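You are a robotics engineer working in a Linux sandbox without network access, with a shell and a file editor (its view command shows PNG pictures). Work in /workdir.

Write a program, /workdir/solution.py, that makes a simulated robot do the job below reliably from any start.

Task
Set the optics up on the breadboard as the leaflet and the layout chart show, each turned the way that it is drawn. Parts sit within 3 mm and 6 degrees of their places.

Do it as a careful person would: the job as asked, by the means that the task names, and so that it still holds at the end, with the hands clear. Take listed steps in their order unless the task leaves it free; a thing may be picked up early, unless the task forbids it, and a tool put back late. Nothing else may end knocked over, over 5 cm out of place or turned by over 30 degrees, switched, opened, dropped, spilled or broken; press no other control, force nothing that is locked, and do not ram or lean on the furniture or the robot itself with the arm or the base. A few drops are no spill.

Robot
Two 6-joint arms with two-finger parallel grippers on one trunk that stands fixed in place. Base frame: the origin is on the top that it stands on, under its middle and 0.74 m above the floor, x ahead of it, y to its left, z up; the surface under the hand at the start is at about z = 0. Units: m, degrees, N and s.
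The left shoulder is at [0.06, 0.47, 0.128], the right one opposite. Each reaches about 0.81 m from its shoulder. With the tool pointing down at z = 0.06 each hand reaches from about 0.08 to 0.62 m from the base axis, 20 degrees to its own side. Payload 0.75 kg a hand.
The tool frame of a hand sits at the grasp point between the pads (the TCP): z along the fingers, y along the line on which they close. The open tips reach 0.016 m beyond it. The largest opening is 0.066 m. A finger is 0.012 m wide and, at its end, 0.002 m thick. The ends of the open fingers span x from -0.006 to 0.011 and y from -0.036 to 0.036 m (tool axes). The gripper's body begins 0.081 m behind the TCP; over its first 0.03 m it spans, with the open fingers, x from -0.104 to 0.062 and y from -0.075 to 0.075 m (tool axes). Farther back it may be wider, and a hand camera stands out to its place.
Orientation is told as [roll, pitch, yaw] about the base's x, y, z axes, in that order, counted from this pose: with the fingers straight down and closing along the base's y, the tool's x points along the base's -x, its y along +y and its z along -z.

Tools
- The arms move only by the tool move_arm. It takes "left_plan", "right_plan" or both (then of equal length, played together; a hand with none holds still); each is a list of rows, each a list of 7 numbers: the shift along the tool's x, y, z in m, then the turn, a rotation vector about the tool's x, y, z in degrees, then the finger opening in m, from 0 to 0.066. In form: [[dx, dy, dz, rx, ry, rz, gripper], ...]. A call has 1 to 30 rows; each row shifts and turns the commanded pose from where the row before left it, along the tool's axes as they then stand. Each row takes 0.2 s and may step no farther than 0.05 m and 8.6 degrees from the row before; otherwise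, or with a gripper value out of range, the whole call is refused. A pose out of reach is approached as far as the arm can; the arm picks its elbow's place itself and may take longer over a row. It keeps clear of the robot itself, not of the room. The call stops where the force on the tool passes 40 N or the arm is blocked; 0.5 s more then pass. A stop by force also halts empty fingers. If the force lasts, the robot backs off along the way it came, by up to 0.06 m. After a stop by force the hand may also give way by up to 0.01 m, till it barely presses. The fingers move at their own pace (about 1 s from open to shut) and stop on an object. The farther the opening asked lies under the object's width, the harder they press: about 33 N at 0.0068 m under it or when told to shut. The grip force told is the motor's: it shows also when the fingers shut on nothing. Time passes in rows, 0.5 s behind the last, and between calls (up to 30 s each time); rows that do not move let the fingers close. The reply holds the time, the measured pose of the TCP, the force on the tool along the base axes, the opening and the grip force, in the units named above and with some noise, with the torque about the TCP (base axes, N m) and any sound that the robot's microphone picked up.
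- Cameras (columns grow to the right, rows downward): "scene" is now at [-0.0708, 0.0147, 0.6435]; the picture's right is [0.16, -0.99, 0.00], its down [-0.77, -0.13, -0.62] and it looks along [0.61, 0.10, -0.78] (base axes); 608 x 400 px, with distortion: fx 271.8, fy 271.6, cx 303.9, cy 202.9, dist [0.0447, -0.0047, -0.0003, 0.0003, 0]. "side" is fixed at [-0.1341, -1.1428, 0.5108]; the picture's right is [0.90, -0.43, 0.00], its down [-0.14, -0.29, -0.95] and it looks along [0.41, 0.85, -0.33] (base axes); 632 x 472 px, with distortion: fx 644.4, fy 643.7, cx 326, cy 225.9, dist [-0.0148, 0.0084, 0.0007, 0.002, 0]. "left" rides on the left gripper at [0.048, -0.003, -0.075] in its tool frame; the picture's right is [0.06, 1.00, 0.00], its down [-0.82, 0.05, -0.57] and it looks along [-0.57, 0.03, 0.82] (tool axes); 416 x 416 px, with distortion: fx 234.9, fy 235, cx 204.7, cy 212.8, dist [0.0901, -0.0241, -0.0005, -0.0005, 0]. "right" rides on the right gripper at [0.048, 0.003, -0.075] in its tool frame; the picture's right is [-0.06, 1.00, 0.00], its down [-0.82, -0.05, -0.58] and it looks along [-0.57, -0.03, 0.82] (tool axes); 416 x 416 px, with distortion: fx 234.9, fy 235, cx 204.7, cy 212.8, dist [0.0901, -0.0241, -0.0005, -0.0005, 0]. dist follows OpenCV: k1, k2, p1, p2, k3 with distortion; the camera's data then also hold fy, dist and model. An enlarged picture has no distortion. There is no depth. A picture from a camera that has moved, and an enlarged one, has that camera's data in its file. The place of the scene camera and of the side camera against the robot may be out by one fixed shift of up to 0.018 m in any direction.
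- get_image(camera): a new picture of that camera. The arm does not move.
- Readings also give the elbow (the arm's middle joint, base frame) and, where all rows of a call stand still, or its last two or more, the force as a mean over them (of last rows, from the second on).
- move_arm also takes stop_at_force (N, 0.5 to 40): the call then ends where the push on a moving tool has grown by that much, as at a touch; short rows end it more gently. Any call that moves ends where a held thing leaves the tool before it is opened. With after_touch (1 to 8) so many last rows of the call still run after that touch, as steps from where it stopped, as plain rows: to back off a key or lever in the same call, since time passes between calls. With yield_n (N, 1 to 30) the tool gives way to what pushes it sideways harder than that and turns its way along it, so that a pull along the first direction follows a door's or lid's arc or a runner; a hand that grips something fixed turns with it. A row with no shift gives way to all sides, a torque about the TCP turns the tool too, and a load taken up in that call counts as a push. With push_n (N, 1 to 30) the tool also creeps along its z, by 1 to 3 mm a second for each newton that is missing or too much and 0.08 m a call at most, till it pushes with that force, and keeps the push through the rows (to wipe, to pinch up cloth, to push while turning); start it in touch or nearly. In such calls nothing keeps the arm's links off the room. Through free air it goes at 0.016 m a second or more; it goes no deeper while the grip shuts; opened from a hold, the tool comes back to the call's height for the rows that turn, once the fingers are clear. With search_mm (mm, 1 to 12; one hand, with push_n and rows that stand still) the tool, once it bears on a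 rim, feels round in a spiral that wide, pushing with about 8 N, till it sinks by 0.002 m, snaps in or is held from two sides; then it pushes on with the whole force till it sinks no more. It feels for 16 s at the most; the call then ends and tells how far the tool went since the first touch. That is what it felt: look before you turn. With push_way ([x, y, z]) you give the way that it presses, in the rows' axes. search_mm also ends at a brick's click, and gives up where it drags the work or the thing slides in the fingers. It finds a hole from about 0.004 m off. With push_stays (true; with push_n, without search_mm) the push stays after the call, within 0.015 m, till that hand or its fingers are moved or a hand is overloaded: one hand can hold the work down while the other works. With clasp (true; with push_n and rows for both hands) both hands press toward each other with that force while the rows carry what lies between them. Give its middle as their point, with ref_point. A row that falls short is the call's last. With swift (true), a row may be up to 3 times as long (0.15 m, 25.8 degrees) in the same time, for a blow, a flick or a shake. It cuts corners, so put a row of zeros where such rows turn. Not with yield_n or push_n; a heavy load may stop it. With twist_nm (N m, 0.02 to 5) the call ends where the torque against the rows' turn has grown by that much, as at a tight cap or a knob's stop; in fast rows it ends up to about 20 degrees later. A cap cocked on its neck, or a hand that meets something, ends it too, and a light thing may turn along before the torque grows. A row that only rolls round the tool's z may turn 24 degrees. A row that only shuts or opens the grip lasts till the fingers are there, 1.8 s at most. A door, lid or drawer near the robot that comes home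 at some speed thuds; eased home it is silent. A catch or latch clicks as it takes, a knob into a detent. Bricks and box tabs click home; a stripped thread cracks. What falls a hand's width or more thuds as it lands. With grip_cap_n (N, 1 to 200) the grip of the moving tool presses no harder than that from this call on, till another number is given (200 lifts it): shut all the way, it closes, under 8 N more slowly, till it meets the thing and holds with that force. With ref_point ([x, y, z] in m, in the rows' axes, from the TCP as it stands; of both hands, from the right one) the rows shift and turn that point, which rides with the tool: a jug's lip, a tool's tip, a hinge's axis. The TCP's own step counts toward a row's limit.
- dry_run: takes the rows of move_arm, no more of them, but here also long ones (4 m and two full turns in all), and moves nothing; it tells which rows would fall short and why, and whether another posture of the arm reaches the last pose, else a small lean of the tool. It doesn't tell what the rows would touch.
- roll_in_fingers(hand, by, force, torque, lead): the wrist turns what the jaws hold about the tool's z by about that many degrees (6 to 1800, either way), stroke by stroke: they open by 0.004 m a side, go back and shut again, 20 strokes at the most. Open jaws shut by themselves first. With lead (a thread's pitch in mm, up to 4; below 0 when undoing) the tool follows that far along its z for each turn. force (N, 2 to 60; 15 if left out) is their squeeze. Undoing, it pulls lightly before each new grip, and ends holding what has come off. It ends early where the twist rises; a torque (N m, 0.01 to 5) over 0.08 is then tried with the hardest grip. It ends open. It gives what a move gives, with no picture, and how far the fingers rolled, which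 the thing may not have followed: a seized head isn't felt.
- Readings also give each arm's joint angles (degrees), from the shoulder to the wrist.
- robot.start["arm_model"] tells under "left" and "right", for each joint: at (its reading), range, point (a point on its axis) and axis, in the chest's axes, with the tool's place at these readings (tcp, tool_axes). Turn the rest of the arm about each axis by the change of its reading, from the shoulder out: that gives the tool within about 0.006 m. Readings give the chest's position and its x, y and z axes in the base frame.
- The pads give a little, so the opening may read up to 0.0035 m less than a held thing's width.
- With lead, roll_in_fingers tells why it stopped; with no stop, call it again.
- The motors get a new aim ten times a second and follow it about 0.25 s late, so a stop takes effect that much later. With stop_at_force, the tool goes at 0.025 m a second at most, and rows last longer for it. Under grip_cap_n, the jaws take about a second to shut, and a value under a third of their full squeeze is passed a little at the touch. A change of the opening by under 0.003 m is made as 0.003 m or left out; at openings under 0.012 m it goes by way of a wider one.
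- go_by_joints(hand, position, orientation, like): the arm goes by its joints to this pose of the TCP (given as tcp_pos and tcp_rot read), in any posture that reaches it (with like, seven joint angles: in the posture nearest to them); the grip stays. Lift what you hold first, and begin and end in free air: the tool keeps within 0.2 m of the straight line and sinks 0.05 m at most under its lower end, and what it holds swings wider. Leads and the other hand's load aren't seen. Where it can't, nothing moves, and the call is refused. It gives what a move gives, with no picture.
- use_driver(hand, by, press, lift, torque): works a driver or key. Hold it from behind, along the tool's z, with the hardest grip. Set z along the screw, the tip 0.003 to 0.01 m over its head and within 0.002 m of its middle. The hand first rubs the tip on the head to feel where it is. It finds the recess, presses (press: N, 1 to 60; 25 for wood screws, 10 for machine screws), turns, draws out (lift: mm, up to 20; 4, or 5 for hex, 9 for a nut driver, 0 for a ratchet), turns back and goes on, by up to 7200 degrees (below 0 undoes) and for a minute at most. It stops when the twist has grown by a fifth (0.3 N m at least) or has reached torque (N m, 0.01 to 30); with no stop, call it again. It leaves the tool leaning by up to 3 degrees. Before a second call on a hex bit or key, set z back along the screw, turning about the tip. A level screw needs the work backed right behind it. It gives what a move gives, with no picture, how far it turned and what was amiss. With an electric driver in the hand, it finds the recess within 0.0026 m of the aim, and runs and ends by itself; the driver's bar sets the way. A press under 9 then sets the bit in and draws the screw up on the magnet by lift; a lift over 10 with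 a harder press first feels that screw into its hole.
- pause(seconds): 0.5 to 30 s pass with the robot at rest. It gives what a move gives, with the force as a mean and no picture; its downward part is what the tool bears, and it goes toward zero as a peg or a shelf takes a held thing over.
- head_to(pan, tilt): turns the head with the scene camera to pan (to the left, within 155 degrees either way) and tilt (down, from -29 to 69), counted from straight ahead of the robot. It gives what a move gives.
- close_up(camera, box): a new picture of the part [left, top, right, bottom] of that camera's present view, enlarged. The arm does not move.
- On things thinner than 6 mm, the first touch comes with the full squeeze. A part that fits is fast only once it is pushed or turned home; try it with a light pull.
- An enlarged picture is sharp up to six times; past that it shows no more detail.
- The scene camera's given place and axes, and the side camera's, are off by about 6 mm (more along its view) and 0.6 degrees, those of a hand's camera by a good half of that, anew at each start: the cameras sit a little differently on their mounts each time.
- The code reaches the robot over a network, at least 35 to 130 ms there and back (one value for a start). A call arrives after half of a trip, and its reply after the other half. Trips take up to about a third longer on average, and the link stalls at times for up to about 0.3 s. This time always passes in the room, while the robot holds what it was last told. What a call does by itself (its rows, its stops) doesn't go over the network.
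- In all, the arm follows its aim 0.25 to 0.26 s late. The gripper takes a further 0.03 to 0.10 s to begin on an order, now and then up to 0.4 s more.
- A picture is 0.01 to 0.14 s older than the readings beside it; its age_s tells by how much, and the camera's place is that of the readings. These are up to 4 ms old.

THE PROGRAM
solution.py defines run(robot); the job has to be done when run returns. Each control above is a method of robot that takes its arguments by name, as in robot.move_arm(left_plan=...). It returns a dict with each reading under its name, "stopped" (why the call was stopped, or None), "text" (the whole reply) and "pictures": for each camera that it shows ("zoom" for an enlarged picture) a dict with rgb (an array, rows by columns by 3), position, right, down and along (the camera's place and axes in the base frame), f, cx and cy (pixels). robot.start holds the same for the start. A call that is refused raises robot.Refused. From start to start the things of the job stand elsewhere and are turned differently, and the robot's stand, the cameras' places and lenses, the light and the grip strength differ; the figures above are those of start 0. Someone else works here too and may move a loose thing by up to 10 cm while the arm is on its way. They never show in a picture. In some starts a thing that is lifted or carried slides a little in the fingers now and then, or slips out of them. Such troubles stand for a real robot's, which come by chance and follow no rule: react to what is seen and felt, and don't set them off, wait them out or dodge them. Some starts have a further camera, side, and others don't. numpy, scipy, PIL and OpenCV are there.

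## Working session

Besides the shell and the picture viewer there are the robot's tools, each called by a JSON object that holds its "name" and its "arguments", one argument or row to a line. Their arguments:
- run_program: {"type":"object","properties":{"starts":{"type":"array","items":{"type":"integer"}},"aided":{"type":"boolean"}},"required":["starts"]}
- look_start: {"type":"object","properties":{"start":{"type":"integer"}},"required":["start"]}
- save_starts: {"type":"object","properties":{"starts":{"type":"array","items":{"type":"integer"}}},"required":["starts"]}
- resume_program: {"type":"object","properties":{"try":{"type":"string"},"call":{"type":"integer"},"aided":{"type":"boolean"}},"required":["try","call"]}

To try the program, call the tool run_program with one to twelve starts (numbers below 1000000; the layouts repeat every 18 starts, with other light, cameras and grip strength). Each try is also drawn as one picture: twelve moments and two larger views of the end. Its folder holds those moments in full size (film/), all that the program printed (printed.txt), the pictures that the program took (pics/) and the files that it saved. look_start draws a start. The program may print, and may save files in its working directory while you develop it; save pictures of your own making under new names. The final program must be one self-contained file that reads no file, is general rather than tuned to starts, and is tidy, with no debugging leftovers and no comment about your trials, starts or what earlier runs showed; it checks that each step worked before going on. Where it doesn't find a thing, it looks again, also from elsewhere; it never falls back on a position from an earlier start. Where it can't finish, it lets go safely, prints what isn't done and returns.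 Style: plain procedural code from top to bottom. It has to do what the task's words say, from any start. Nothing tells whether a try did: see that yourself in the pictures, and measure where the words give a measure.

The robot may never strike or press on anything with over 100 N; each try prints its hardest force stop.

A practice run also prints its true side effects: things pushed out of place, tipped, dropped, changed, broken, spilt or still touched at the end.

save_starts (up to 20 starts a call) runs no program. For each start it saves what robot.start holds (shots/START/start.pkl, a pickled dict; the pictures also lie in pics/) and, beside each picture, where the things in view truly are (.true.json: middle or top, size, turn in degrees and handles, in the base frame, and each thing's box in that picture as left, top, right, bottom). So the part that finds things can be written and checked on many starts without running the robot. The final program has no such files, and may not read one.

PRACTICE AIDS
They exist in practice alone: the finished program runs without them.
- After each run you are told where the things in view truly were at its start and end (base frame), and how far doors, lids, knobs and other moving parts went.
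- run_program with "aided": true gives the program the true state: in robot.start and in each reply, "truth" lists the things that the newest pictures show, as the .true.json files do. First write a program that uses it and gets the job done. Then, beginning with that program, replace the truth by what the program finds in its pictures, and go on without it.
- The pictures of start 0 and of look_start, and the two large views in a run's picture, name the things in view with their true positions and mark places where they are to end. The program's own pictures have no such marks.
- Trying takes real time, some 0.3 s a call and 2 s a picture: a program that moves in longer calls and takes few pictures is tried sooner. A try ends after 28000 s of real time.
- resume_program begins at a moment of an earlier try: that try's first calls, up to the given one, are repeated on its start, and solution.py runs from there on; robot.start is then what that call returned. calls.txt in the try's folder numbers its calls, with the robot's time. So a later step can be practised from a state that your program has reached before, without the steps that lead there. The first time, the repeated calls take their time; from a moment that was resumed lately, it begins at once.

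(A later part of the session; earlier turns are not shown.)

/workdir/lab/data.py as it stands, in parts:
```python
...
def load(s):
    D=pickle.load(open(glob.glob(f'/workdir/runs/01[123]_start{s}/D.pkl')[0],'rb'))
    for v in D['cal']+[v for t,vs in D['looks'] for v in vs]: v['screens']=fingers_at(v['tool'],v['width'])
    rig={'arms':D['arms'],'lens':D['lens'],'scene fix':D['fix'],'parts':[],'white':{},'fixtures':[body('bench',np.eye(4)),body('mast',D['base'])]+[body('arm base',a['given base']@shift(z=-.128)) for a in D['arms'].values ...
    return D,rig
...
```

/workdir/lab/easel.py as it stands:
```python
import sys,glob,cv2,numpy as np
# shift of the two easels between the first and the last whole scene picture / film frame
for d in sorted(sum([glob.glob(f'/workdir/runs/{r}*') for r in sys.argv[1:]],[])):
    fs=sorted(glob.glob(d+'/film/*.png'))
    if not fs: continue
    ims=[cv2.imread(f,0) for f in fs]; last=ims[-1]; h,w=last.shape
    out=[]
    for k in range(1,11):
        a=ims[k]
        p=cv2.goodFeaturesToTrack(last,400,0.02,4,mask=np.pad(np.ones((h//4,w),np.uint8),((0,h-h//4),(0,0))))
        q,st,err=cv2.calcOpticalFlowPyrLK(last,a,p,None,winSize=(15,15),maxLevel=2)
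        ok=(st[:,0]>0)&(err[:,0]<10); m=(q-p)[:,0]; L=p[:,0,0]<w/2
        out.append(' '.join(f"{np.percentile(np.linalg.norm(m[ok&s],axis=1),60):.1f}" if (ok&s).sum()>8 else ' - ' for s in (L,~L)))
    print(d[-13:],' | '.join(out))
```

{"name": "run_program", "arguments": {
  "starts": [504,505,506,507,508,509]
}}

```text
start 504: the program ran to its end; ended at 1615 s after 1246 calls; force stops 0; side effects: none; picture: runs/049_start504/film.png
truly, at the start (base frame, m): fibre collimator middle [0.379, -0.032, 0.052], turned -23.0 degrees; half-wave plate middle [0.205, 0.525, 0.041], turned -62.0 degrees; brass iris middle [0.353, 0.075, 0.057], turned -178.0 degrees; silver mirror middle [0.426, 0.281, 0.017], turned -103.0 degrees; silver mirror middle [0.285, -0.157, 0.026], turned 1.0 degrees; silver mirror middle [0.269, 0.277, 0.017], turned -84.0 degrees; quarter-wave plate middle [0.329, -0.303, 0.049], turned 116.0 degrees; focusing lens middle [0.486, 0.1, 0.053], turned 65.0 degrees; red photodiode middle [0.176, 0.095, 0.047], turned 114.0 degrees; beam dump middle [0.496, -0.196, 0.039], turned 98.0 degrees; optical isolator middle [0.263, -0.36, 0.013], turned 167.0 degrees; splitter cube middle [0.279, 0.492, 0.015], turned 65.0 degrees; vapour cell middle [0.485, -0.389, 0.014], turned 71.0 degrees; magnetic shield middle [0.408, 0.504, 0.017], turned -114.0 degrees; filter block middle [0.531, -0.268, 0.018], turned 66.0 degrees; layout chart middle [0.669, -0.175, 0.133], turned -90.0 degrees
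truly, at the end (base frame, m): fibre collimator middle [0.46, 0.219, 0.06], turned 0.0 degrees; half-wave plate middle [0.46, 0.08, 0.061], turned -1.0 degrees; brass iris middle [0.46, 0.01, 0.065], turned -180.0 degrees; silver mirror middle [0.305, 0.233, 0.062], turned 0.0 degrees; silver mirror middle [0.465, -0.125, 0.062], turned -135.0 degrees; silver mirror middle [0.299, -0.125, 0.062], turned 135.0 degrees; quarter-wave plate middle [0.305, 0.124, 0.061], turned 179.0 degrees; focusing lens middle [0.36, -0.05, 0.061], turned 91.0 degrees; red photodiode middle [0.411, -0.049, 0.067], turned -90.0 degrees; beam dump middle [0.249, -0.05, 0.06], turned 90.0 degrees; optical isolator middle [0.46, 0.15, 0.083], turned -90.0 degrees; splitter cube middle [0.305, -0.049, 0.083], turned -90.0 degrees; vapour cell middle [0.305, 0.042, 0.083], turned -90.0 degrees; magnetic shield middle [0.305, 0.042, 0.085], turned 89.0 degrees; filter block middle [0.305, 0.174, 0.083], turned 0.0 degrees
Setback: the left arm stopped in row 6 (left hand): the held thing left the tool; the commanded pose is now the measured one.
Setback: the isolator has slipped out of the fingers.
Setback: the left arm stopped in row 7 (left hand): the held thing left the tool; the commanded pose is now the measured one.
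Setback: the isolator has slipped out of the fingers.
Setback: the left arm stopped in row 6 (left hand): the held thing left the tool; the commanded pose is now the measured one.
Setback: the shield has slipped out of the fingers.
All parts are set up as the chart shows.

start 505: the program ran to its end; ended at 1615 s after 1217 calls; force stops 0; side effects: none; picture: runs/049_start505/film.png
truly, at the start (base frame, m): fibre collimator middle [0.179, -0.188, 0.039], turned -129.0 degrees; half-wave plate middle [0.368, 0.291, 0.049], turned -112.0 degrees; brass iris middle [0.347, -0.333, 0.017], turned -43.0 degrees; silver mirror middle [0.228, 0.274, 0.018], turned 66.0 degrees; silver mirror middle [0.495, -0.16, 0.029], turned -20.0 degrees; silver mirror middle [0.339, 0.18, 0.017], turned -95.0 degrees; quarter-wave plate middle [0.252, -0.197, 0.053], turned 125.0 degrees; focusing lens middle [0.495, -0.014, 0.053], turned 63.0 degrees; red photodiode middle [0.205, 0.384, 0.047], turned -84.0 degrees; beam dump middle [0.2, -0.088, 0.039], turned -100.0 degrees; optical isolator middle [0.492, -0.433, 0.013], turned -34.0 degrees; splitter cube middle [0.175, 0.076, 0.015], turned -33.0 degrees; vapour cell middle [0.175, -0.287, 0.014], turned 176.0 degrees; magnetic shield middle [0.525, 0.36, 0.017], turned 91.0 degrees; filter block middle [0.165, -0.353, 0.018], turned -136.0 degrees; layout chart middle [0.64, -0.3, 0.133], turned -90.0 degrees
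truly, at the end (base frame, m): fibre collimator middle [0.46, 0.119, 0.06], turned 0.0 degrees; half-wave plate middle [0.46, -0.02, 0.061], turned 179.0 degrees; brass iris middle [0.46, -0.09, 0.065], turned 0.0 degrees; silver mirror middle [0.299, -0.226, 0.062], turned 135.0 degrees; silver mirror middle [0.466, -0.225, 0.062], turned -135.0 degrees; silver mirror middle [0.305, 0.133, 0.062], turned 0.0 degrees; quarter-wave plate middle [0.305, 0.024, 0.061], turned 180.0 degrees; focusing lens middle [0.36, -0.15, 0.061], turned 90.0 degrees; red photodiode middle [0.411, -0.15, 0.067], turned -90.0 degrees; beam dump middle [0.249, -0.15, 0.06], turned 90.0 degrees; optical isolator middle [0.46, 0.05, 0.083], turned -90.0 degrees; splitter cube middle [0.305, -0.15, 0.083], turned -90.0 degrees; vapour cell middle [0.305, -0.058, 0.083], turned -90.0 degrees; magnetic shield middle [0.305, -0.058, 0.085], turned 90.0 degrees; filter block middle [0.305, 0.074, 0.083], turned 0.0 degrees
All parts are set up as the chart shows.

start 506: the program ran to its end; ended at 1594 s after 1199 calls; force stops 0; side effects: none; picture: runs/049_start506/film.png
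truly, at the start (base frame, m): fibre collimator middle [0.187, -0.205, 0.039], turned 5.0 degrees; half-wave plate middle [0.193, 0.422, 0.014], turned 78.0 degrees; brass iris middle [0.496, -0.246, 0.045], turned -36.0 degrees; silver mirror middle [0.215, 0.5, 0.019], turned -32.0 degrees; silver mirror middle [0.362, -0.206, 0.022], turned 44.0 degrees; silver mirror middle [0.37, 0.275, 0.017], turned -94.0 degrees; quarter-wave plate middle [0.436, -0.127, 0.053], turned 123.0 degrees; focusing lens middle [0.172, 0.203, 0.041], turned 54.0 degrees; red photodiode middle [0.307, 0.458, 0.047], turned 46.0 degrees; beam dump middle [0.108, 0.082, 0.013], turned 172.0 degrees; optical isolator middle [0.359, -0.375, 0.013], turned -30.0 degrees; splitter cube middle [0.283, 0.596, 0.015], turned -66.0 degrees; vapour cell middle [0.425, -0.486, 0.014], turned 103.0 degrees; magnetic shield middle [0.087, 0.238, 0.017], turned 179.0 degrees; filter block middle [0.191, -0.365, 0.018], turned -139.0 degrees; layout chart middle [0.639, -0.27, 0.133], turned -88.0 degrees
truly, at the end (base frame, m): fibre collimator middle [0.46, 0.219, 0.06], turned 0.0 degrees; half-wave plate middle [0.46, 0.08, 0.061], turned 0.0 degrees; brass iris middle [0.46, 0.01, 0.065], turned -1.0 degrees; silver mirror middle [0.3, -0.126, 0.062], turned 135.0 degrees; silver mirror middle [0.466, -0.125, 0.062], turned -135.0 degrees; silver mirror middle [0.305, 0.232, 0.062], turned 0.0 degrees; quarter-wave plate middle [0.305, 0.124, 0.061], turned 180.0 degrees; focusing lens middle [0.36, -0.05, 0.061], turned -90.0 degrees; red photodiode middle [0.412, -0.05, 0.067], turned -90.0 degrees; beam dump middle [0.249, -0.05, 0.06], turned 90.0 degrees; optical isolator middle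 [0.46, 0.15, 0.083], turned -90.0 degrees; splitter cube middle [0.305, -0.05, 0.083], turned 90.0 degrees; vapour cell middle [0.305, 0.042, 0.083], turned -90.0 degrees; magnetic shield middle [0.305, 0.042, 0.085], turned 90.0 degrees; filter block middle [0.305, 0.174, 0.083], turned 180.0 degrees; leaflet middle [0.609, 0.377, 0.133], turned -79.0 degrees
Setback: the photodiode does not go in.
All parts are set up as the chart shows.

start 507: the program ran to its end; ended at 1540 s after 1087 calls; force stops 0; side effects: none; picture: runs/049_start507/film.png
truly, at the start (base frame, m): fibre collimator middle [0.353, -0.313, 0.047], turned -17.0 degrees; half-wave plate middle [0.392, 0.218, 0.053], turned 159.0 degrees; brass iris middle [0.262, -0.152, 0.057], turned 48.0 degrees; silver mirror middle [0.36, 0.107, 0.029], turned -27.0 degrees; silver mirror middle [0.448, -0.034, 0.029], turned 56.0 degrees; silver mirror middle [0.269, 0.126, 0.029], turned 3.0 degrees; quarter-wave plate middle [0.271, -0.052, 0.053], turned -124.0 degrees; focusing lens middle [0.274, 0.204, 0.053], turned -180.0 degrees; red photodiode middle [0.434, 0.441, 0.047], turned 149.0 degrees; beam dump middle [0.359, 0.018, 0.052], turned -168.0 degrees; optical isolator middle [0.468, -0.369, 0.013], turned 54.0 degrees; splitter cube middle [0.307, 0.559, 0.015], turned 24.0 degrees; vapour cell middle [0.125, -0.311, 0.014], turned -149.0 degrees; magnetic shield middle [0.168, 0.327, 0.017], turned 115.0 degrees; filter block middle [0.351, -0.475, 0.018], turned -7.0 degrees; layout chart middle [0.669, -0.175, 0.133], turned -90.0 degrees
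truly, at the end (base frame, m): fibre collimator middle [0.46, 0.219, 0.06], turned 0.0 degrees; half-wave plate middle [0.46, 0.08, 0.061], turned -179.0 degrees; brass iris middle [0.46, 0.01, 0.065], turned -1.0 degrees; silver mirror middle [0.3, -0.125, 0.062], turned 135.0 degrees; silver mirror middle [0.466, -0.125, 0.062], turned -135.0 degrees; silver mirror middle [0.305, 0.233, 0.062], turned 0.0 degrees; quarter-wave plate middle [0.305, 0.124, 0.061], turned 179.0 degrees; focusing lens middle [0.36, -0.05, 0.061], turned -89.0 degrees; red photodiode middle [0.411, -0.05, 0.067], turned -90.0 degrees; beam dump middle [0.25, -0.05, 0.06], turned 90.0 degrees; optical isolator middle [0.46, 0.15, 0.083], turned -90.0 degrees; splitter cube middle [0.305, -0.05, 0.083], turned 90.0 degrees; vapour cell middle [0.305, 0.042, 0.083], turned 90.0 degrees; magnetic shield middle [0.305, 0.043, 0.085], turned -90.0 degrees; filter block middle [0.305, 0.174, 0.083], turned 0.0 degrees; leaflet middle [0.614, 0.268, 0.133], turned -90.0 degrees
All parts are set up as the chart shows.

start 508: the program ran to its end; ended at 1832 s after 1396 calls; force stops 0; side effects: none; picture: runs/049_start508/film.png
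truly, at the start (base frame, m): fibre collimator middle [0.521, -0.33, 0.039], turned 83.0 degrees; half-wave plate middle [0.206, 0.331, 0.041], turned -63.0 degrees; brass iris middle [0.452, -0.378, 0.045], turned 113.0 degrees; silver mirror middle [0.379, 0.136, 0.029], turned -58.0 degrees; silver mirror middle [0.328, -0.195, 0.038], turned -170.0 degrees; silver mirror middle [0.469, 0.427, 0.019], turned -102.0 degrees; quarter-wave plate middle [0.372, -0.389, 0.041], turned -52.0 degrees; focusing lens middle [0.374, 0.042, 0.053], turned 165.0 degrees; red photodiode middle [0.273, 0.449, 0.047], turned 94.0 degrees; beam dump middle [0.44, -0.458, 0.039], turned -112.0 degrees; optical isolator middle [0.056, -0.113, 0.013], turned -122.0 degrees; splitter cube middle [0.08, 0.128, 0.015], turned -169.0 degrees; vapour cell middle [0.232, -0.402, 0.014], turned 21.0 degrees; magnetic shield middle [0.371, 0.518, 0.017], turned -101.0 degrees; filter block middle [0.222, -0.313, 0.018], turned -60.0 degrees; leaflet middle [0.633, 0.307, 0.133], turned -92.0 degrees
truly, at the end (base frame, m): fibre collimator middle [0.46, 0.219, 0.06], turned 0.0 degrees; half-wave plate middle [0.46, 0.08, 0.061], turned 0.0 degrees; brass iris middle [0.46, 0.01, 0.065], turned 0.0 degrees; silver mirror middle [0.465, -0.126, 0.062], turned -135.0 degrees; silver mirror middle [0.305, 0.232, 0.062], turned 0.0 degrees; silver mirror middle [0.299, -0.126, 0.062], turned 135.0 degrees; quarter-wave plate middle [0.305, 0.124, 0.061], turned 179.0 degrees; focusing lens middle [0.36, -0.05, 0.061], turned 90.0 degrees; red photodiode middle [0.412, -0.05, 0.067], turned -90.0 degrees; beam dump middle [0.25, -0.05, 0.06], turned 90.0 degrees; optical isolator middle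 [0.46, 0.15, 0.083], turned -90.0 degrees; splitter cube middle [0.305, -0.05, 0.083], turned -90.0 degrees; vapour cell middle [0.305, 0.042, 0.083], turned -90.0 degrees; magnetic shield middle [0.305, 0.042, 0.085], turned 89.0 degrees; filter block middle [0.305, 0.174, 0.083], turned 179.0 degrees; leaflet middle [0.633, 0.307, 0.133], turned -92.0 degrees
Setback: the photodiode does not go in.
Setback: the left arm stopped in row 6 (left hand): the held thing left the tool; the commanded pose is now the measured one.
Setback: the shield has slipped out of the fingers.
All parts are set up as the chart shows.

start 509: the program ran to its end; ended at 1631 s after 1180 calls; force stops 0; side effects: none; picture: runs/049_start509/film.png
truly, at the start (base frame, m): fibre collimator middle [0.245, -0.104, 0.052], turned 54.0 degrees; half-wave plate middle [0.327, 0.251, 0.053], turned 165.0 degrees; brass iris middle [0.526, -0.148, 0.045], turned -40.0 degrees; silver mirror middle [0.508, -0.003, 0.026], turned 114.0 degrees; silver mirror middle [0.425, -0.125, 0.029], turned 169.0 degrees; silver mirror middle [0.188, 0.303, 0.016], turned -125.0 degrees; quarter-wave plate middle [0.199, -0.292, 0.041], turned 162.0 degrees; focusing lens middle [0.425, 0.478, 0.041], turned -128.0 degrees; red photodiode middle [0.376, 0.545, 0.047], turned 32.0 degrees; beam dump middle [0.518, -0.28, 0.039], turned 125.0 degrees; optical isolator middle [0.573, -0.473, 0.013], turned -8.0 degrees; splitter cube middle [0.203, 0.411, 0.015], turned 118.0 degrees; vapour cell middle [0.167, -0.343, 0.014], turned 174.0 degrees; magnetic shield middle [0.057, 0.297, 0.017], turned 21.0 degrees; filter block middle [0.279, -0.44, 0.018], turned 167.0 degrees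; leaflet middle [0.618, 0.278, 0.133], turned -88.0 degrees
truly, at the end (base frame, m): fibre collimator middle [0.46, 0.219, 0.06], turned 0.0 degrees; half-wave plate middle [0.46, 0.08, 0.061], turned 0.0 degrees; brass iris middle [0.46, 0.01, 0.065], turned -1.0 degrees; silver mirror middle [0.466, -0.125, 0.062], turned -135.0 degrees; silver mirror middle [0.305, 0.233, 0.062], turned 0.0 degrees; silver mirror middle [0.299, -0.126, 0.062], turned 135.0 degrees; quarter-wave plate middle [0.305, 0.124, 0.061], turned -1.0 degrees; focusing lens middle [0.36, -0.05, 0.061], turned -90.0 degrees; red photodiode middle [0.411, -0.05, 0.067], turned -91.0 degrees; beam dump middle [0.249, -0.05, 0.06], turned 90.0 degrees; optical isolator middle [0.46, 0.15, 0.083], turned -90.0 degrees; splitter cube middle [0.305, -0.049, 0.083], turned -90.0 degrees; vapour cell middle [0.305, 0.042, 0.083], turned 90.0 degrees; magnetic shield middle [0.305, 0.042, 0.085], turned -90.0 degrees; filter block middle [0.305, 0.174, 0.083], turned 179.0 degrees; leaflet middle [0.618, 0.278, 0.133], turned -88.0 degrees
Setback: the filter does not go in.
All parts are set up as the chart shows.
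```

```bash
cd /workdir; python lab/easel.py 049; cmp solution.py lab/solution_v5.py && echo same
```

```text
/049_start504 0.2 0.2 | 0.1 0.3 | 0.1 0.3 | 0.1 0.3 | 0.2 0.2 | 0.1 0.2 | 0.1 0.2 | 0.1 0.3 | 0.1 0.3 | 0.1 0.3
/049_start505 0.2 0.3 | 0.2 0.3 | 0.2 0.3 | 0.2 0.3 | 0.2 0.3 | 0.2 0.3 | 0.2 0.3 | 0.2 0.3 | 0.2 0.3 | 0.2 0.3
/049_start506 0.2 0.2 | 0.1 0.3 | 0.1 0.3 | 0.1 0.3 | 0.1 0.3 | 0.1 0.3 | 0.1 0.3 | 0.1 0.2 | 0.1 0.3 | 0.1 0.2
/049_start507 0.2 0.3 | 0.2 0.2 | 0.1 0.3 | 0.2 0.3 | 0.1 0.3 | 0.1 0.2 | 0.1 0.3 | 0.2 0.3 | 0.1 0.3 | 0.1 0.3
/049_start508 0.1 0.2 | 0.1 0.2 | 0.1 0.3 | 0.1 0.3 | 0.1 0.2 | 0.1 0.2 | 0.1 0.3 | 0.1 0.2 | 0.1 0.2 | 0.1 0.2
/049_start509 0.2 0.3 | 0.2 0.3 | 0.2 0.2 | 0.2 0.3 | 0.2 0.3 | 0.1 0.3 | 0.5 0.2 | 0.1 0.3 | 0.2 0.2 | 0.1 0.3
same
```

View /workdir/runs/049_start504/film.png

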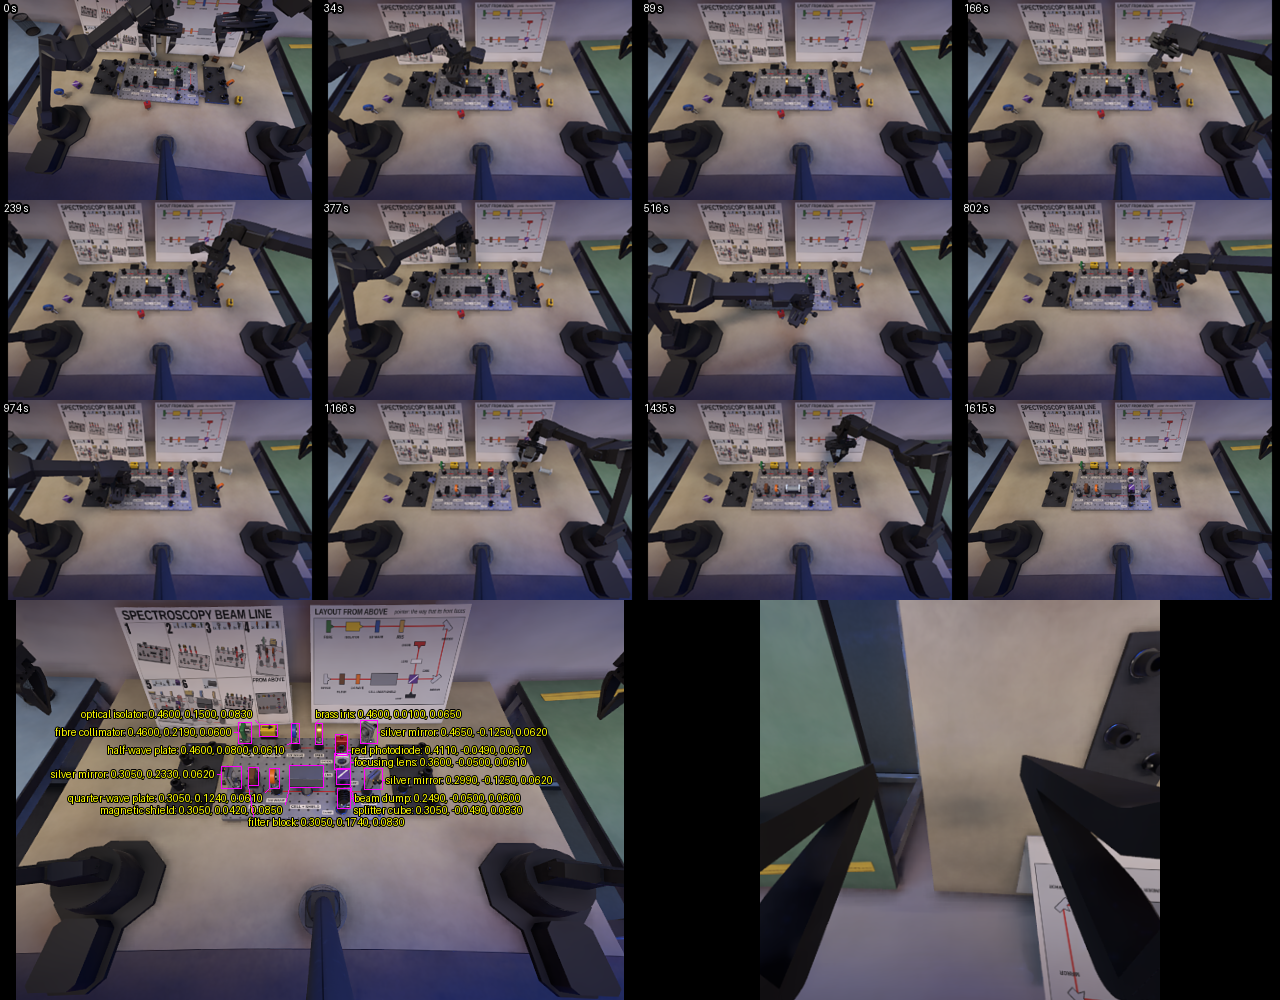

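{"name": "run_program", "arguments": {
  "starts": [510,511,512,513,514,515]
}}

```text
start 510: the program ran to its end; ended at 1374 s after 1072 calls; force stops 0; side effects: none; picture: runs/050_start510/film.png
truly, at the start (base frame, m): fibre collimator middle [0.531, -0.142, 0.039], turned -80.0 degrees; half-wave plate middle [0.234, 0.243, 0.053], turned 145.0 degrees; brass iris middle [0.53, -0.06, 0.045], turned 15.0 degrees; silver mirror middle [0.224, 0.4, 0.019], turned -7.0 degrees; silver mirror middle [0.204, -0.136, 0.019], turned -179.0 degrees; silver mirror middle [0.523, 0.219, 0.012], turned -154.0 degrees; quarter-wave plate middle [0.418, -0.058, 0.053], turned 173.0 degrees; focusing lens middle [0.421, 0.401, 0.049], turned -85.0 degrees; red photodiode middle [0.2, 0.35, 0.047], turned 135.0 degrees; beam dump middle [0.381, -0.334, 0.039], turned -145.0 degrees; optical isolator middle [0.457, -0.335, 0.013], turned 33.0 degrees; splitter cube middle [0.399, 0.623, 0.015], turned -9.0 degrees; vapour cell middle [0.121, -0.226, 0.014], turned -63.0 degrees; magnetic shield middle [0.401, 0.545, 0.017], turned -4.0 degrees; filter block middle [0.342, -0.393, 0.018], turned -79.0 degrees; layout chart middle [0.669, -0.125, 0.133], turned -90.0 degrees
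truly, at the end (base frame, m): fibre collimator middle [0.46, 0.27, 0.06], turned 0.0 degrees; half-wave plate middle [0.46, 0.13, 0.061], turned -179.0 degrees; brass iris middle [0.46, 0.061, 0.065], turned 0.0 degrees; silver mirror middle [0.466, -0.075, 0.062], turned -135.0 degrees; silver mirror middle [0.3, -0.076, 0.062], turned 136.0 degrees; silver mirror middle [0.305, 0.283, 0.062], turned 0.0 degrees; quarter-wave plate middle [0.305, 0.174, 0.061], turned 180.0 degrees; focusing lens middle [0.36, 0.0, 0.061], turned 90.0 degrees; red photodiode middle [0.412, 0.0, 0.067], turned -89.0 degrees; beam dump middle [0.25, 0.0, 0.06], turned 90.0 degrees; optical isolator middle [0.46, 0.201, 0.083], turned -90.0 degrees; splitter cube middle [0.305, 0.0, 0.083], turned -90.0 degrees; vapour cell middle [0.305, 0.093, 0.083], turned 90.0 degrees; magnetic shield middle [0.305, 0.091, 0.085], turned -90.0 degrees; filter block middle [0.305, 0.224, 0.083], turned -179.0 degrees; leaflet middle [0.642, 0.333, 0.133], turned -88.0 degrees
Setback: the mirror is not where it was.
All parts are set up as the chart shows.

start 511: the program ran to its end; ended at 3202 s after 1959 calls; force stops 0; side effects: none; picture: runs/050_start511/film.png
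truly, at the start (base frame, m): fibre collimator middle [0.185, -0.417, 0.039], turned -104.0 degrees; half-wave plate middle [0.207, 0.295, 0.041], turned 30.0 degrees; brass iris middle [0.538, -0.037, 0.045], turned 43.0 degrees; silver mirror middle [0.204, 0.437, 0.012], turned 7.0 degrees; silver mirror middle [0.247, -0.499, 0.019], turned -16.0 degrees; silver mirror middle [0.348, 0.062, 0.029], turned -15.0 degrees; quarter-wave plate middle [0.202, -0.142, 0.041], turned 119.0 degrees; focusing lens middle [0.383, 0.151, 0.053], turned -52.0 degrees; red photodiode middle [0.511, 0.08, 0.047], turned 86.0 degrees; beam dump middle [0.289, -0.381, 0.039], turned -97.0 degrees; optical isolator middle [0.102, -0.178, 0.013], turned 128.0 degrees; splitter cube middle [0.259, 0.534, 0.015], turned 38.0 degrees; vapour cell middle [0.128, -0.278, 0.014], turned -31.0 degrees; magnetic shield middle [0.484, 0.484, 0.017], turned 43.0 degrees; filter block middle [0.42, -0.37, 0.018], turned -41.0 degrees; leaflet middle [0.659, 0.283, 0.133], turned -90.0 degrees
truly, at the end (base frame, m): fibre collimator middle [0.46, 0.219, 0.06], turned 0.0 degrees; half-wave plate middle [0.46, 0.08, 0.061], turned -180.0 degrees; brass iris middle [0.46, 0.01, 0.065], turned 1.0 degrees; silver mirror middle [0.305, 0.232, 0.062], turned 0.0 degrees; silver mirror middle [0.466, -0.125, 0.062], turned -135.0 degrees; silver mirror middle [0.299, -0.125, 0.062], turned 135.0 degrees; quarter-wave plate middle [0.305, 0.124, 0.061], turned 180.0 degrees; focusing lens middle [0.36, -0.05, 0.061], turned -90.0 degrees; red photodiode middle [0.411, -0.05, 0.067], turned -90.0 degrees; beam dump middle [0.249, -0.05, 0.06], turned 90.0 degrees; optical isolator middle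 [0.46, 0.15, 0.083], turned -90.0 degrees; splitter cube middle [0.305, -0.05, 0.083], turned 90.0 degrees; vapour cell middle [0.305, 0.042, 0.083], turned 90.0 degrees; magnetic shield middle [0.305, 0.042, 0.085], turned 90.0 degrees; filter block middle [0.305, 0.174, 0.083], turned 180.0 degrees
Setback: the left arm stopped in row 4 (left hand): the held thing left the tool; the commanded pose is now the measured one.
Setback: the mirror has slipped out of the fingers.
Setback: the mirror has slipped out of the fingers.
All parts are set up as the chart shows.

start 512: the program ran to its end; ended at 1470 s after 1125 calls; force stops 0; side effects: none; picture: runs/050_start512/film.png
truly, at the start (base frame, m): fibre collimator middle [0.5, -0.483, 0.039], turned 111.0 degrees; half-wave plate middle [0.521, 0.152, 0.041], turned -36.0 degrees; brass iris middle [0.23, -0.15, 0.057], turned -47.0 degrees; silver mirror middle [0.498, 0.283, 0.016], turned 173.0 degrees; silver mirror middle [0.531, -0.137, 0.017], turned -162.0 degrees; silver mirror middle [0.368, 0.028, 0.029], turned -135.0 degrees; quarter-wave plate middle [0.197, -0.435, 0.041], turned -29.0 degrees; focusing lens middle [0.319, 0.197, 0.053], turned 14.0 degrees; red photodiode middle [0.408, 0.406, 0.047], turned 68.0 degrees; beam dump middle [0.457, -0.121, 0.052], turned -163.0 degrees; optical isolator middle [0.358, -0.448, 0.013], turned 139.0 degrees; splitter cube middle [0.464, 0.474, 0.015], turned -117.0 degrees; vapour cell middle [0.523, -0.379, 0.014], turned 65.0 degrees; magnetic shield middle [0.325, 0.468, 0.017], turned -48.0 degrees; filter block middle [0.264, -0.418, 0.018], turned -97.0 degrees; leaflet middle [0.67, 0.225, 0.133], turned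 -90.0 degrees
truly, at the end (base frame, m): fibre collimator middle [0.46, 0.169, 0.06], turned 0.0 degrees; half-wave plate middle [0.46, 0.03, 0.061], turned 0.0 degrees; brass iris middle [0.46, -0.04, 0.065], turned -180.0 degrees; silver mirror middle [0.465, -0.175, 0.062], turned -135.0 degrees; silver mirror middle [0.305, 0.183, 0.062], turned 0.0 degrees; silver mirror middle [0.299, -0.176, 0.062], turned 135.0 degrees; quarter-wave plate middle [0.305, 0.074, 0.061], turned 178.0 degrees; focusing lens middle [0.36, -0.1, 0.061], turned 91.0 degrees; red photodiode middle [0.412, -0.1, 0.067], turned -90.0 degrees; beam dump middle [0.25, -0.1, 0.06], turned 89.0 degrees; optical isolator middle [0.46, 0.1, 0.083], turned -90.0 degrees; splitter cube middle [0.305, -0.1, 0.083], turned 90.0 degrees; vapour cell middle [0.305, -0.008, 0.083], turned -90.0 degrees; magnetic shield middle [0.305, -0.009, 0.085], turned -90.0 degrees; filter block middle [0.305, 0.124, 0.083], turned 180.0 degrees
All parts are set up as the chart shows.

start 513: the program ran to its end; ended at 1463 s after 1195 calls; force stops 0; side effects: none; picture: runs/050_start513/film.png
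truly, at the start (base frame, m): fibre collimator middle [0.232, -0.017, 0.052], turned 53.0 degrees; half-wave plate middle [0.231, 0.24, 0.041], turned -95.0 degrees; brass iris middle [0.451, -0.285, 0.045], turned 42.0 degrees; silver mirror middle [0.357, 0.156, 0.026], turned -177.0 degrees; silver mirror middle [0.272, -0.279, 0.019], turned 86.0 degrees; silver mirror middle [0.233, 0.404, 0.019], turned -94.0 degrees; quarter-wave plate middle [0.191, -0.458, 0.041], turned -57.0 degrees; focusing lens middle [0.411, 0.436, 0.041], turned 131.0 degrees; red photodiode middle [0.52, 0.126, 0.047], turned -21.0 degrees; beam dump middle [0.395, -0.382, 0.047], turned 96.0 degrees; optical isolator middle [0.157, -0.287, 0.013], turned 42.0 degrees; splitter cube middle [0.169, 0.384, 0.015], turned 104.0 degrees; vapour cell middle [0.308, -0.521, 0.014], turned 85.0 degrees; magnetic shield middle [0.481, 0.36, 0.017], turned 7.0 degrees; filter block middle [0.524, -0.335, 0.018], turned -167.0 degrees; layout chart middle [0.669, -0.275, 0.133], turned -90.0 degrees
truly, at the end (base frame, m): fibre collimator middle [0.46, 0.119, 0.06], turned 0.0 degrees; half-wave plate middle [0.46, -0.02, 0.061], turned -180.0 degrees; brass iris middle [0.46, -0.09, 0.065], turned 178.0 degrees; silver mirror middle [0.305, 0.133, 0.062], turned 0.0 degrees; silver mirror middle [0.465, -0.226, 0.062], turned -135.0 degrees; silver mirror middle [0.299, -0.225, 0.062], turned 135.0 degrees; quarter-wave plate middle [0.305, 0.024, 0.061], turned 180.0 degrees; focusing lens middle [0.36, -0.15, 0.061], turned 90.0 degrees; red photodiode middle [0.412, -0.15, 0.067], turned -90.0 degrees; beam dump middle [0.249, -0.15, 0.06], turned 90.0 degrees; optical isolator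 middle [0.46, 0.05, 0.083], turned -90.0 degrees; splitter cube middle [0.305, -0.15, 0.083], turned -90.0 degrees; vapour cell middle [0.305, -0.058, 0.083], turned 91.0 degrees; magnetic shield middle [0.305, -0.059, 0.085], turned -90.0 degrees; filter block middle [0.305, 0.074, 0.083], turned 180.0 degrees
Setback: the mirror is not where it was.
All parts are set up as the chart shows.

start 514: the program ran to its end; ended at 1687 s after 1346 calls; force stops 0; side effects: none; picture: runs/050_start514/film.png
truly, at the start (base frame, m): fibre collimator middle [0.373, -0.325, 0.039], turned 6.0 degrees; half-wave plate middle [0.183, 0.424, 0.049], turned 33.0 degrees; brass iris middle [0.162, 0.073, 0.057], turned 81.0 degrees; silver mirror middle [0.067, 0.2, 0.019], turned -3.0 degrees; silver mirror middle [0.255, -0.074, 0.029], turned -178.0 degrees; silver mirror middle [0.394, 0.448, 0.017], turned 2.0 degrees; quarter-wave plate middle [0.422, -0.037, 0.041], turned 34.0 degrees; focusing lens middle [0.091, 0.091, 0.041], turned 86.0 degrees; red photodiode middle [0.355, 0.548, 0.047], turned 69.0 degrees; beam dump middle [0.279, 0.094, 0.052], turned -93.0 degrees; optical isolator middle [0.193, -0.317, 0.013], turned -46.0 degrees; splitter cube middle [-0.019, 0.258, 0.015], turned 135.0 degrees; vapour cell middle [0.008, -0.262, 0.014], turned 100.0 degrees; magnetic shield middle [0.22, 0.573, 0.017], turned 66.0 degrees; filter block middle [0.23, -0.404, 0.018], turned 91.0 degrees; layout chart middle [0.561, -0.129, 0.133], turned -89.0 degrees
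truly, at the end (base frame, m): fibre collimator middle [0.36, 0.269, 0.06], turned 0.0 degrees; half-wave plate middle [0.36, 0.13, 0.061], turned 179.0 degrees; brass iris middle [0.36, 0.06, 0.065], turned 0.0 degrees; silver mirror middle [0.199, -0.075, 0.062], turned 135.0 degrees; silver mirror middle [0.365, -0.076, 0.062], turned -135.0 degrees; silver mirror middle [0.205, 0.283, 0.062], turned 0.0 degrees; quarter-wave plate middle [0.205, 0.174, 0.061], turned -1.0 degrees; focusing lens middle [0.26, 0.0, 0.061], turned -90.0 degrees; red photodiode middle [0.312, 0.0, 0.067], turned -90.0 degrees; beam dump middle [0.149, 0.0, 0.06], turned 90.0 degrees; optical isolator middle [0.36, 0.2, 0.083], turned -90.0 degrees; splitter cube middle [0.205, 0.0, 0.083], turned -90.0 degrees; vapour cell middle [0.205, 0.092, 0.083], turned 90.0 degrees; magnetic shield middle [0.206, 0.091, 0.085], turned -90.0 degrees; filter block middle [0.205, 0.224, 0.083], turned 0.0 degrees; leaflet middle [0.521, 0.362, 0.133], turned -81.0 degrees
Setback: the left arm fell short.
Setback: the mirror does not go in.
All parts are set up as the chart shows.

start 515: the program ran to its end; ended at 1599 s after 1312 calls; force stops 0; side effects: none; picture: runs/050_start515/film.png
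truly, at the start (base frame, m): fibre collimator middle [0.427, -0.028, 0.052], turned 84.0 degrees; half-wave plate middle [0.457, 0.262, 0.049], turned -166.0 degrees; brass iris middle [0.24, -0.122, 0.057], turned -166.0 degrees; silver mirror middle [0.38, 0.392, 0.019], turned 8.0 degrees; silver mirror middle [0.537, -0.153, 0.016], turned 163.0 degrees; silver mirror middle [0.362, 0.049, 0.029], turned 59.0 degrees; quarter-wave plate middle [0.382, -0.121, 0.053], turned 117.0 degrees; focusing lens middle [0.178, 0.329, 0.041], turned 23.0 degrees; red photodiode middle [0.517, 0.213, 0.047], turned 55.0 degrees; beam dump middle [0.538, -0.343, 0.039], turned 78.0 degrees; optical isolator middle [0.298, -0.503, 0.013], turned 164.0 degrees; splitter cube middle [0.474, 0.373, 0.015], turned -83.0 degrees; vapour cell middle [0.423, -0.474, 0.014], turned 8.0 degrees; magnetic shield middle [0.138, 0.138, 0.017], turned 81.0 degrees; filter block middle [0.524, -0.254, 0.018], turned 52.0 degrees; layout chart middle [0.671, -0.275, 0.133], turned -90.0 degrees
truly, at the end (base frame, m): fibre collimator middle [0.46, 0.119, 0.06], turned 0.0 degrees; half-wave plate middle [0.46, -0.02, 0.061], turned -180.0 degrees; brass iris middle [0.46, -0.09, 0.065], turned 179.0 degrees; silver mirror middle [0.466, -0.225, 0.062], turned -135.0 degrees; silver mirror middle [0.305, 0.133, 0.062], turned 0.0 degrees; silver mirror middle [0.299, -0.226, 0.062], turned 135.0 degrees; quarter-wave plate middle [0.305, 0.024, 0.061], turned 180.0 degrees; focusing lens middle [0.36, -0.15, 0.061], turned 90.0 degrees; red photodiode middle [0.411, -0.15, 0.067], turned -90.0 degrees; beam dump middle [0.25, -0.15, 0.06], turned 90.0 degrees; optical isolator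 middle [0.46, 0.051, 0.083], turned -90.0 degrees; splitter cube middle [0.306, -0.15, 0.083], turned -90.0 degrees; vapour cell middle [0.305, -0.058, 0.083], turned 90.0 degrees; magnetic shield middle [0.305, -0.057, 0.085], turned -91.0 degrees; filter block middle [0.305, 0.074, 0.083], turned 0.0 degrees
All parts are set up as the chart shows.
```

```bash
cd /workdir; python lab/easel.py 050; awk '{t=$2; if (t-p>20) printf "%s:%s(+%d):%s ", $1,$2,t-p,substr($4,1,5); p=t}' runs/050_start511/calls.txt; echo; awk '{print $4}' runs/050_start511/calls.txt | sort | uniq -c; python - <<'E'
import glob,json
import numpy as np
fs=sorted(glob.glob('runs/050_start511/pics/*.json'),key=lambda f:int(f.split('/')[-1].split('_')[0]))
last=None;out=[]
for f in fs:
    n=int(f.split('/')[-1].split('_')[0]); j=json.load(open(f))
    p=np.array(j['position']);a=np.array(j['along'])
    if n>250 and p[2]<0.5:
        g=p+a*(p[2]-0.04)/-a[2]
        if last is None or np.linalg.norm(g-last)>0.05: out.append(f"{n}({g[0]*100:.0f},{g[1]*100:.0f})")
        last=g
print(' '.join(out))
E
```

```text
/050_start510 0.2 0.3 | 0.1 0.3 | 0.1 0.3 | 0.2 0.3 | 0.2 0.3 | 0.2 0.3 | 0.2 0.3 | 0.1 0.3 | 0.2 0.3 | 0.2 0.2
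/050_start511 0.1 0.3 | 0.2 0.2 | 0.2 0.3 | 0.1 0.2 | 0.1 0.3 | 0.1 0.3 | 0.1 0.3 | 0.1 0.3 | 0.2 0.3 | 0.1 0.3
/050_start512 0.2 0.2 | 0.2 0.2 | 0.2 0.2 | 0.1 0.3 | 0.2 0.2 | 0.2 0.2 | 0.2 0.2 | 0.2 0.2 | 0.2 0.2 | 0.2 0.2
/050_start513 0.2 0.3 | 0.1 0.2 | 0.1 0.2 | 0.1 0.2 | 0.1 0.2 | 0.1 0.2 | 0.1 0.2 | 0.1 0.3 | 0.1 0.2 | 0.1 0.2
/050_start514 0.1 0.2 | 0.2 0.2 | 0.2 0.2 | 0.1 0.2 | 0.1 0.2 | 0.1 0.2 | 0.1 0.2 | 0.1 0.2 | 0.2 0.3 | 0.1 0.2
/050_start515 0.2 0.3 | 0.2 0.3 | 0.2 0.2 | 0.1 0.2 | 0.1 0.2 | 0.1 0.3 | 0.2 0.2 | 0.1 0.2 | 0.2 0.2 | 0.2 0.2
108:178.6(+31):move_ 627:836.5(+34):move_ 736:969.5(+20):move_ 739:1005.3(+34):move_ 809:1107.4(+33):move_ 858:1179.7(+32):move_ 1107:1776.2(+34):move_ 1146:1893.7(+34):move_ 1203:1982.4(+32):move_ 1400:2478.8(+35):move_ 1622:2779.4(+31):move_ 1676:2864.6(+32):move_ 
    651 close_up
     56 dry_run
     15 get_image
     50 go_by_joints
      1 head_to
    832 move_arm
    354 pause
254(22,25) 258(50,18) 288(8,-15) 302(12,-1) 323(18,3) 337(46,20) 369(15,-51) 382(36,1) 415(31,-13) 429(46,11) 463(35,11) 477(32,-8) 508(68,8) 523(22,-25) 537(23,-15) 543(22,-20) 554(27,7) 569(54,-6) 677(23,-57) 691(79,1) 695(67,0) 703(56,-1) 709(70,0) 792(23,8) 805(55,-22) 863(21,42) 878(35,-15) 920(30,-18) 923(48,15) 928(48,20) 931(53,23) 944(27,-0) 947(33,-10) 961(26,-23) 964(43,-2) 971(42,7) 974(41,-24) 977(-0,-8) 980(24,12) 983(3,-31) 986(-4,-23) 992(-5,-22) 995(-6,-17) 998(-5,-22) 1005(45,12) 1010(50,30) 1016(47,23) 1022(46,32) 1028(7,21) 1033(29,-48) 1037(50,-50) 1040(49,-63) 1046(53,-63) 1049(57,-61) 1052(9,-43) 1057(65,12) 1066(72,4) 1076(74,17) 1079(80,15) 1082(73,26) 1088(25,35) 1093(67,-45) 1098(48,35) 1101(6,35) 1104(65,35) 1107(72,30) 1114(75,42) 1118(69,44) 1127(21,57) 1130(21,47) 1133(22,54) 1136(40,60) 1139(54,48) 1142(58,54)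 1145(1,66) 1148(14,73) 1151(13,67) 1155(62,60) 1158(65,70) 1164(55,49) 1170(33,-10) 1173(39,-12) 1182(45,17) 1187(51,12) 1190(52,17) 1210(37,14) 1226(10,11) 1268(37,-14) 1274(47,15) 1283(24,-5) 1286(30,-14) 1289(33,-9) 1298(29,-27) 1301(27,-38) 1307(46,-8) 1310(46,-30) 1313(8,-6) 1316(7,-15) 1323(27,12) 1326(9,-29) 1329(48,12) 1332(6,12) 1335(27,-53) 1338(17,-45) 1341(13,-42) 1344(44,-51) 1347(36,-47) 1350(35,-42) 1353(49,-60) 1359(4,-43) 1364(65,12) 1368(64,6) 1375(70,9) 1381(26,42) 1384(16,47) 1387(23,47) 1392(67,-45) 1395(63,-57) 1403(48,35) 1406(6,35) 1409(-3,37) 1412(-6,41) 1416(63,36) 1420(75,47) 1424(70,50) 1427(21,61) 1430(42,61) 1433(31,53) 1439(35,58) 1451(9,59) 1454(11,71) 1463(-1,66) 1466(63,57) 1470(32,-12) 1475(33,-6) 1481(50,15) 1495(30,4) 1508(6,13) 1512(11,9) 1518(-2,18) 1521(33,-11) 1589(48,-2) 1599(51,2) 1602(30,80) 1606(30,66) 1615(30,49) 1621(30,67) 1632(45,-34) 1646(30,18) 1694(38,-21) 1707(38,-16) 1748(45,-15) 1762(43,-21) 1776(12,-12) 1798(-13,-49) 1802(10,-15) 1810(-43,-96) 1814(29,23) 1868(10,-26) 1882(30,-1) 1910(35,-39) 1924(16,-5) 1953(29,56) 1966(30,-2) 1993(51,51) 2006(31,11)
```

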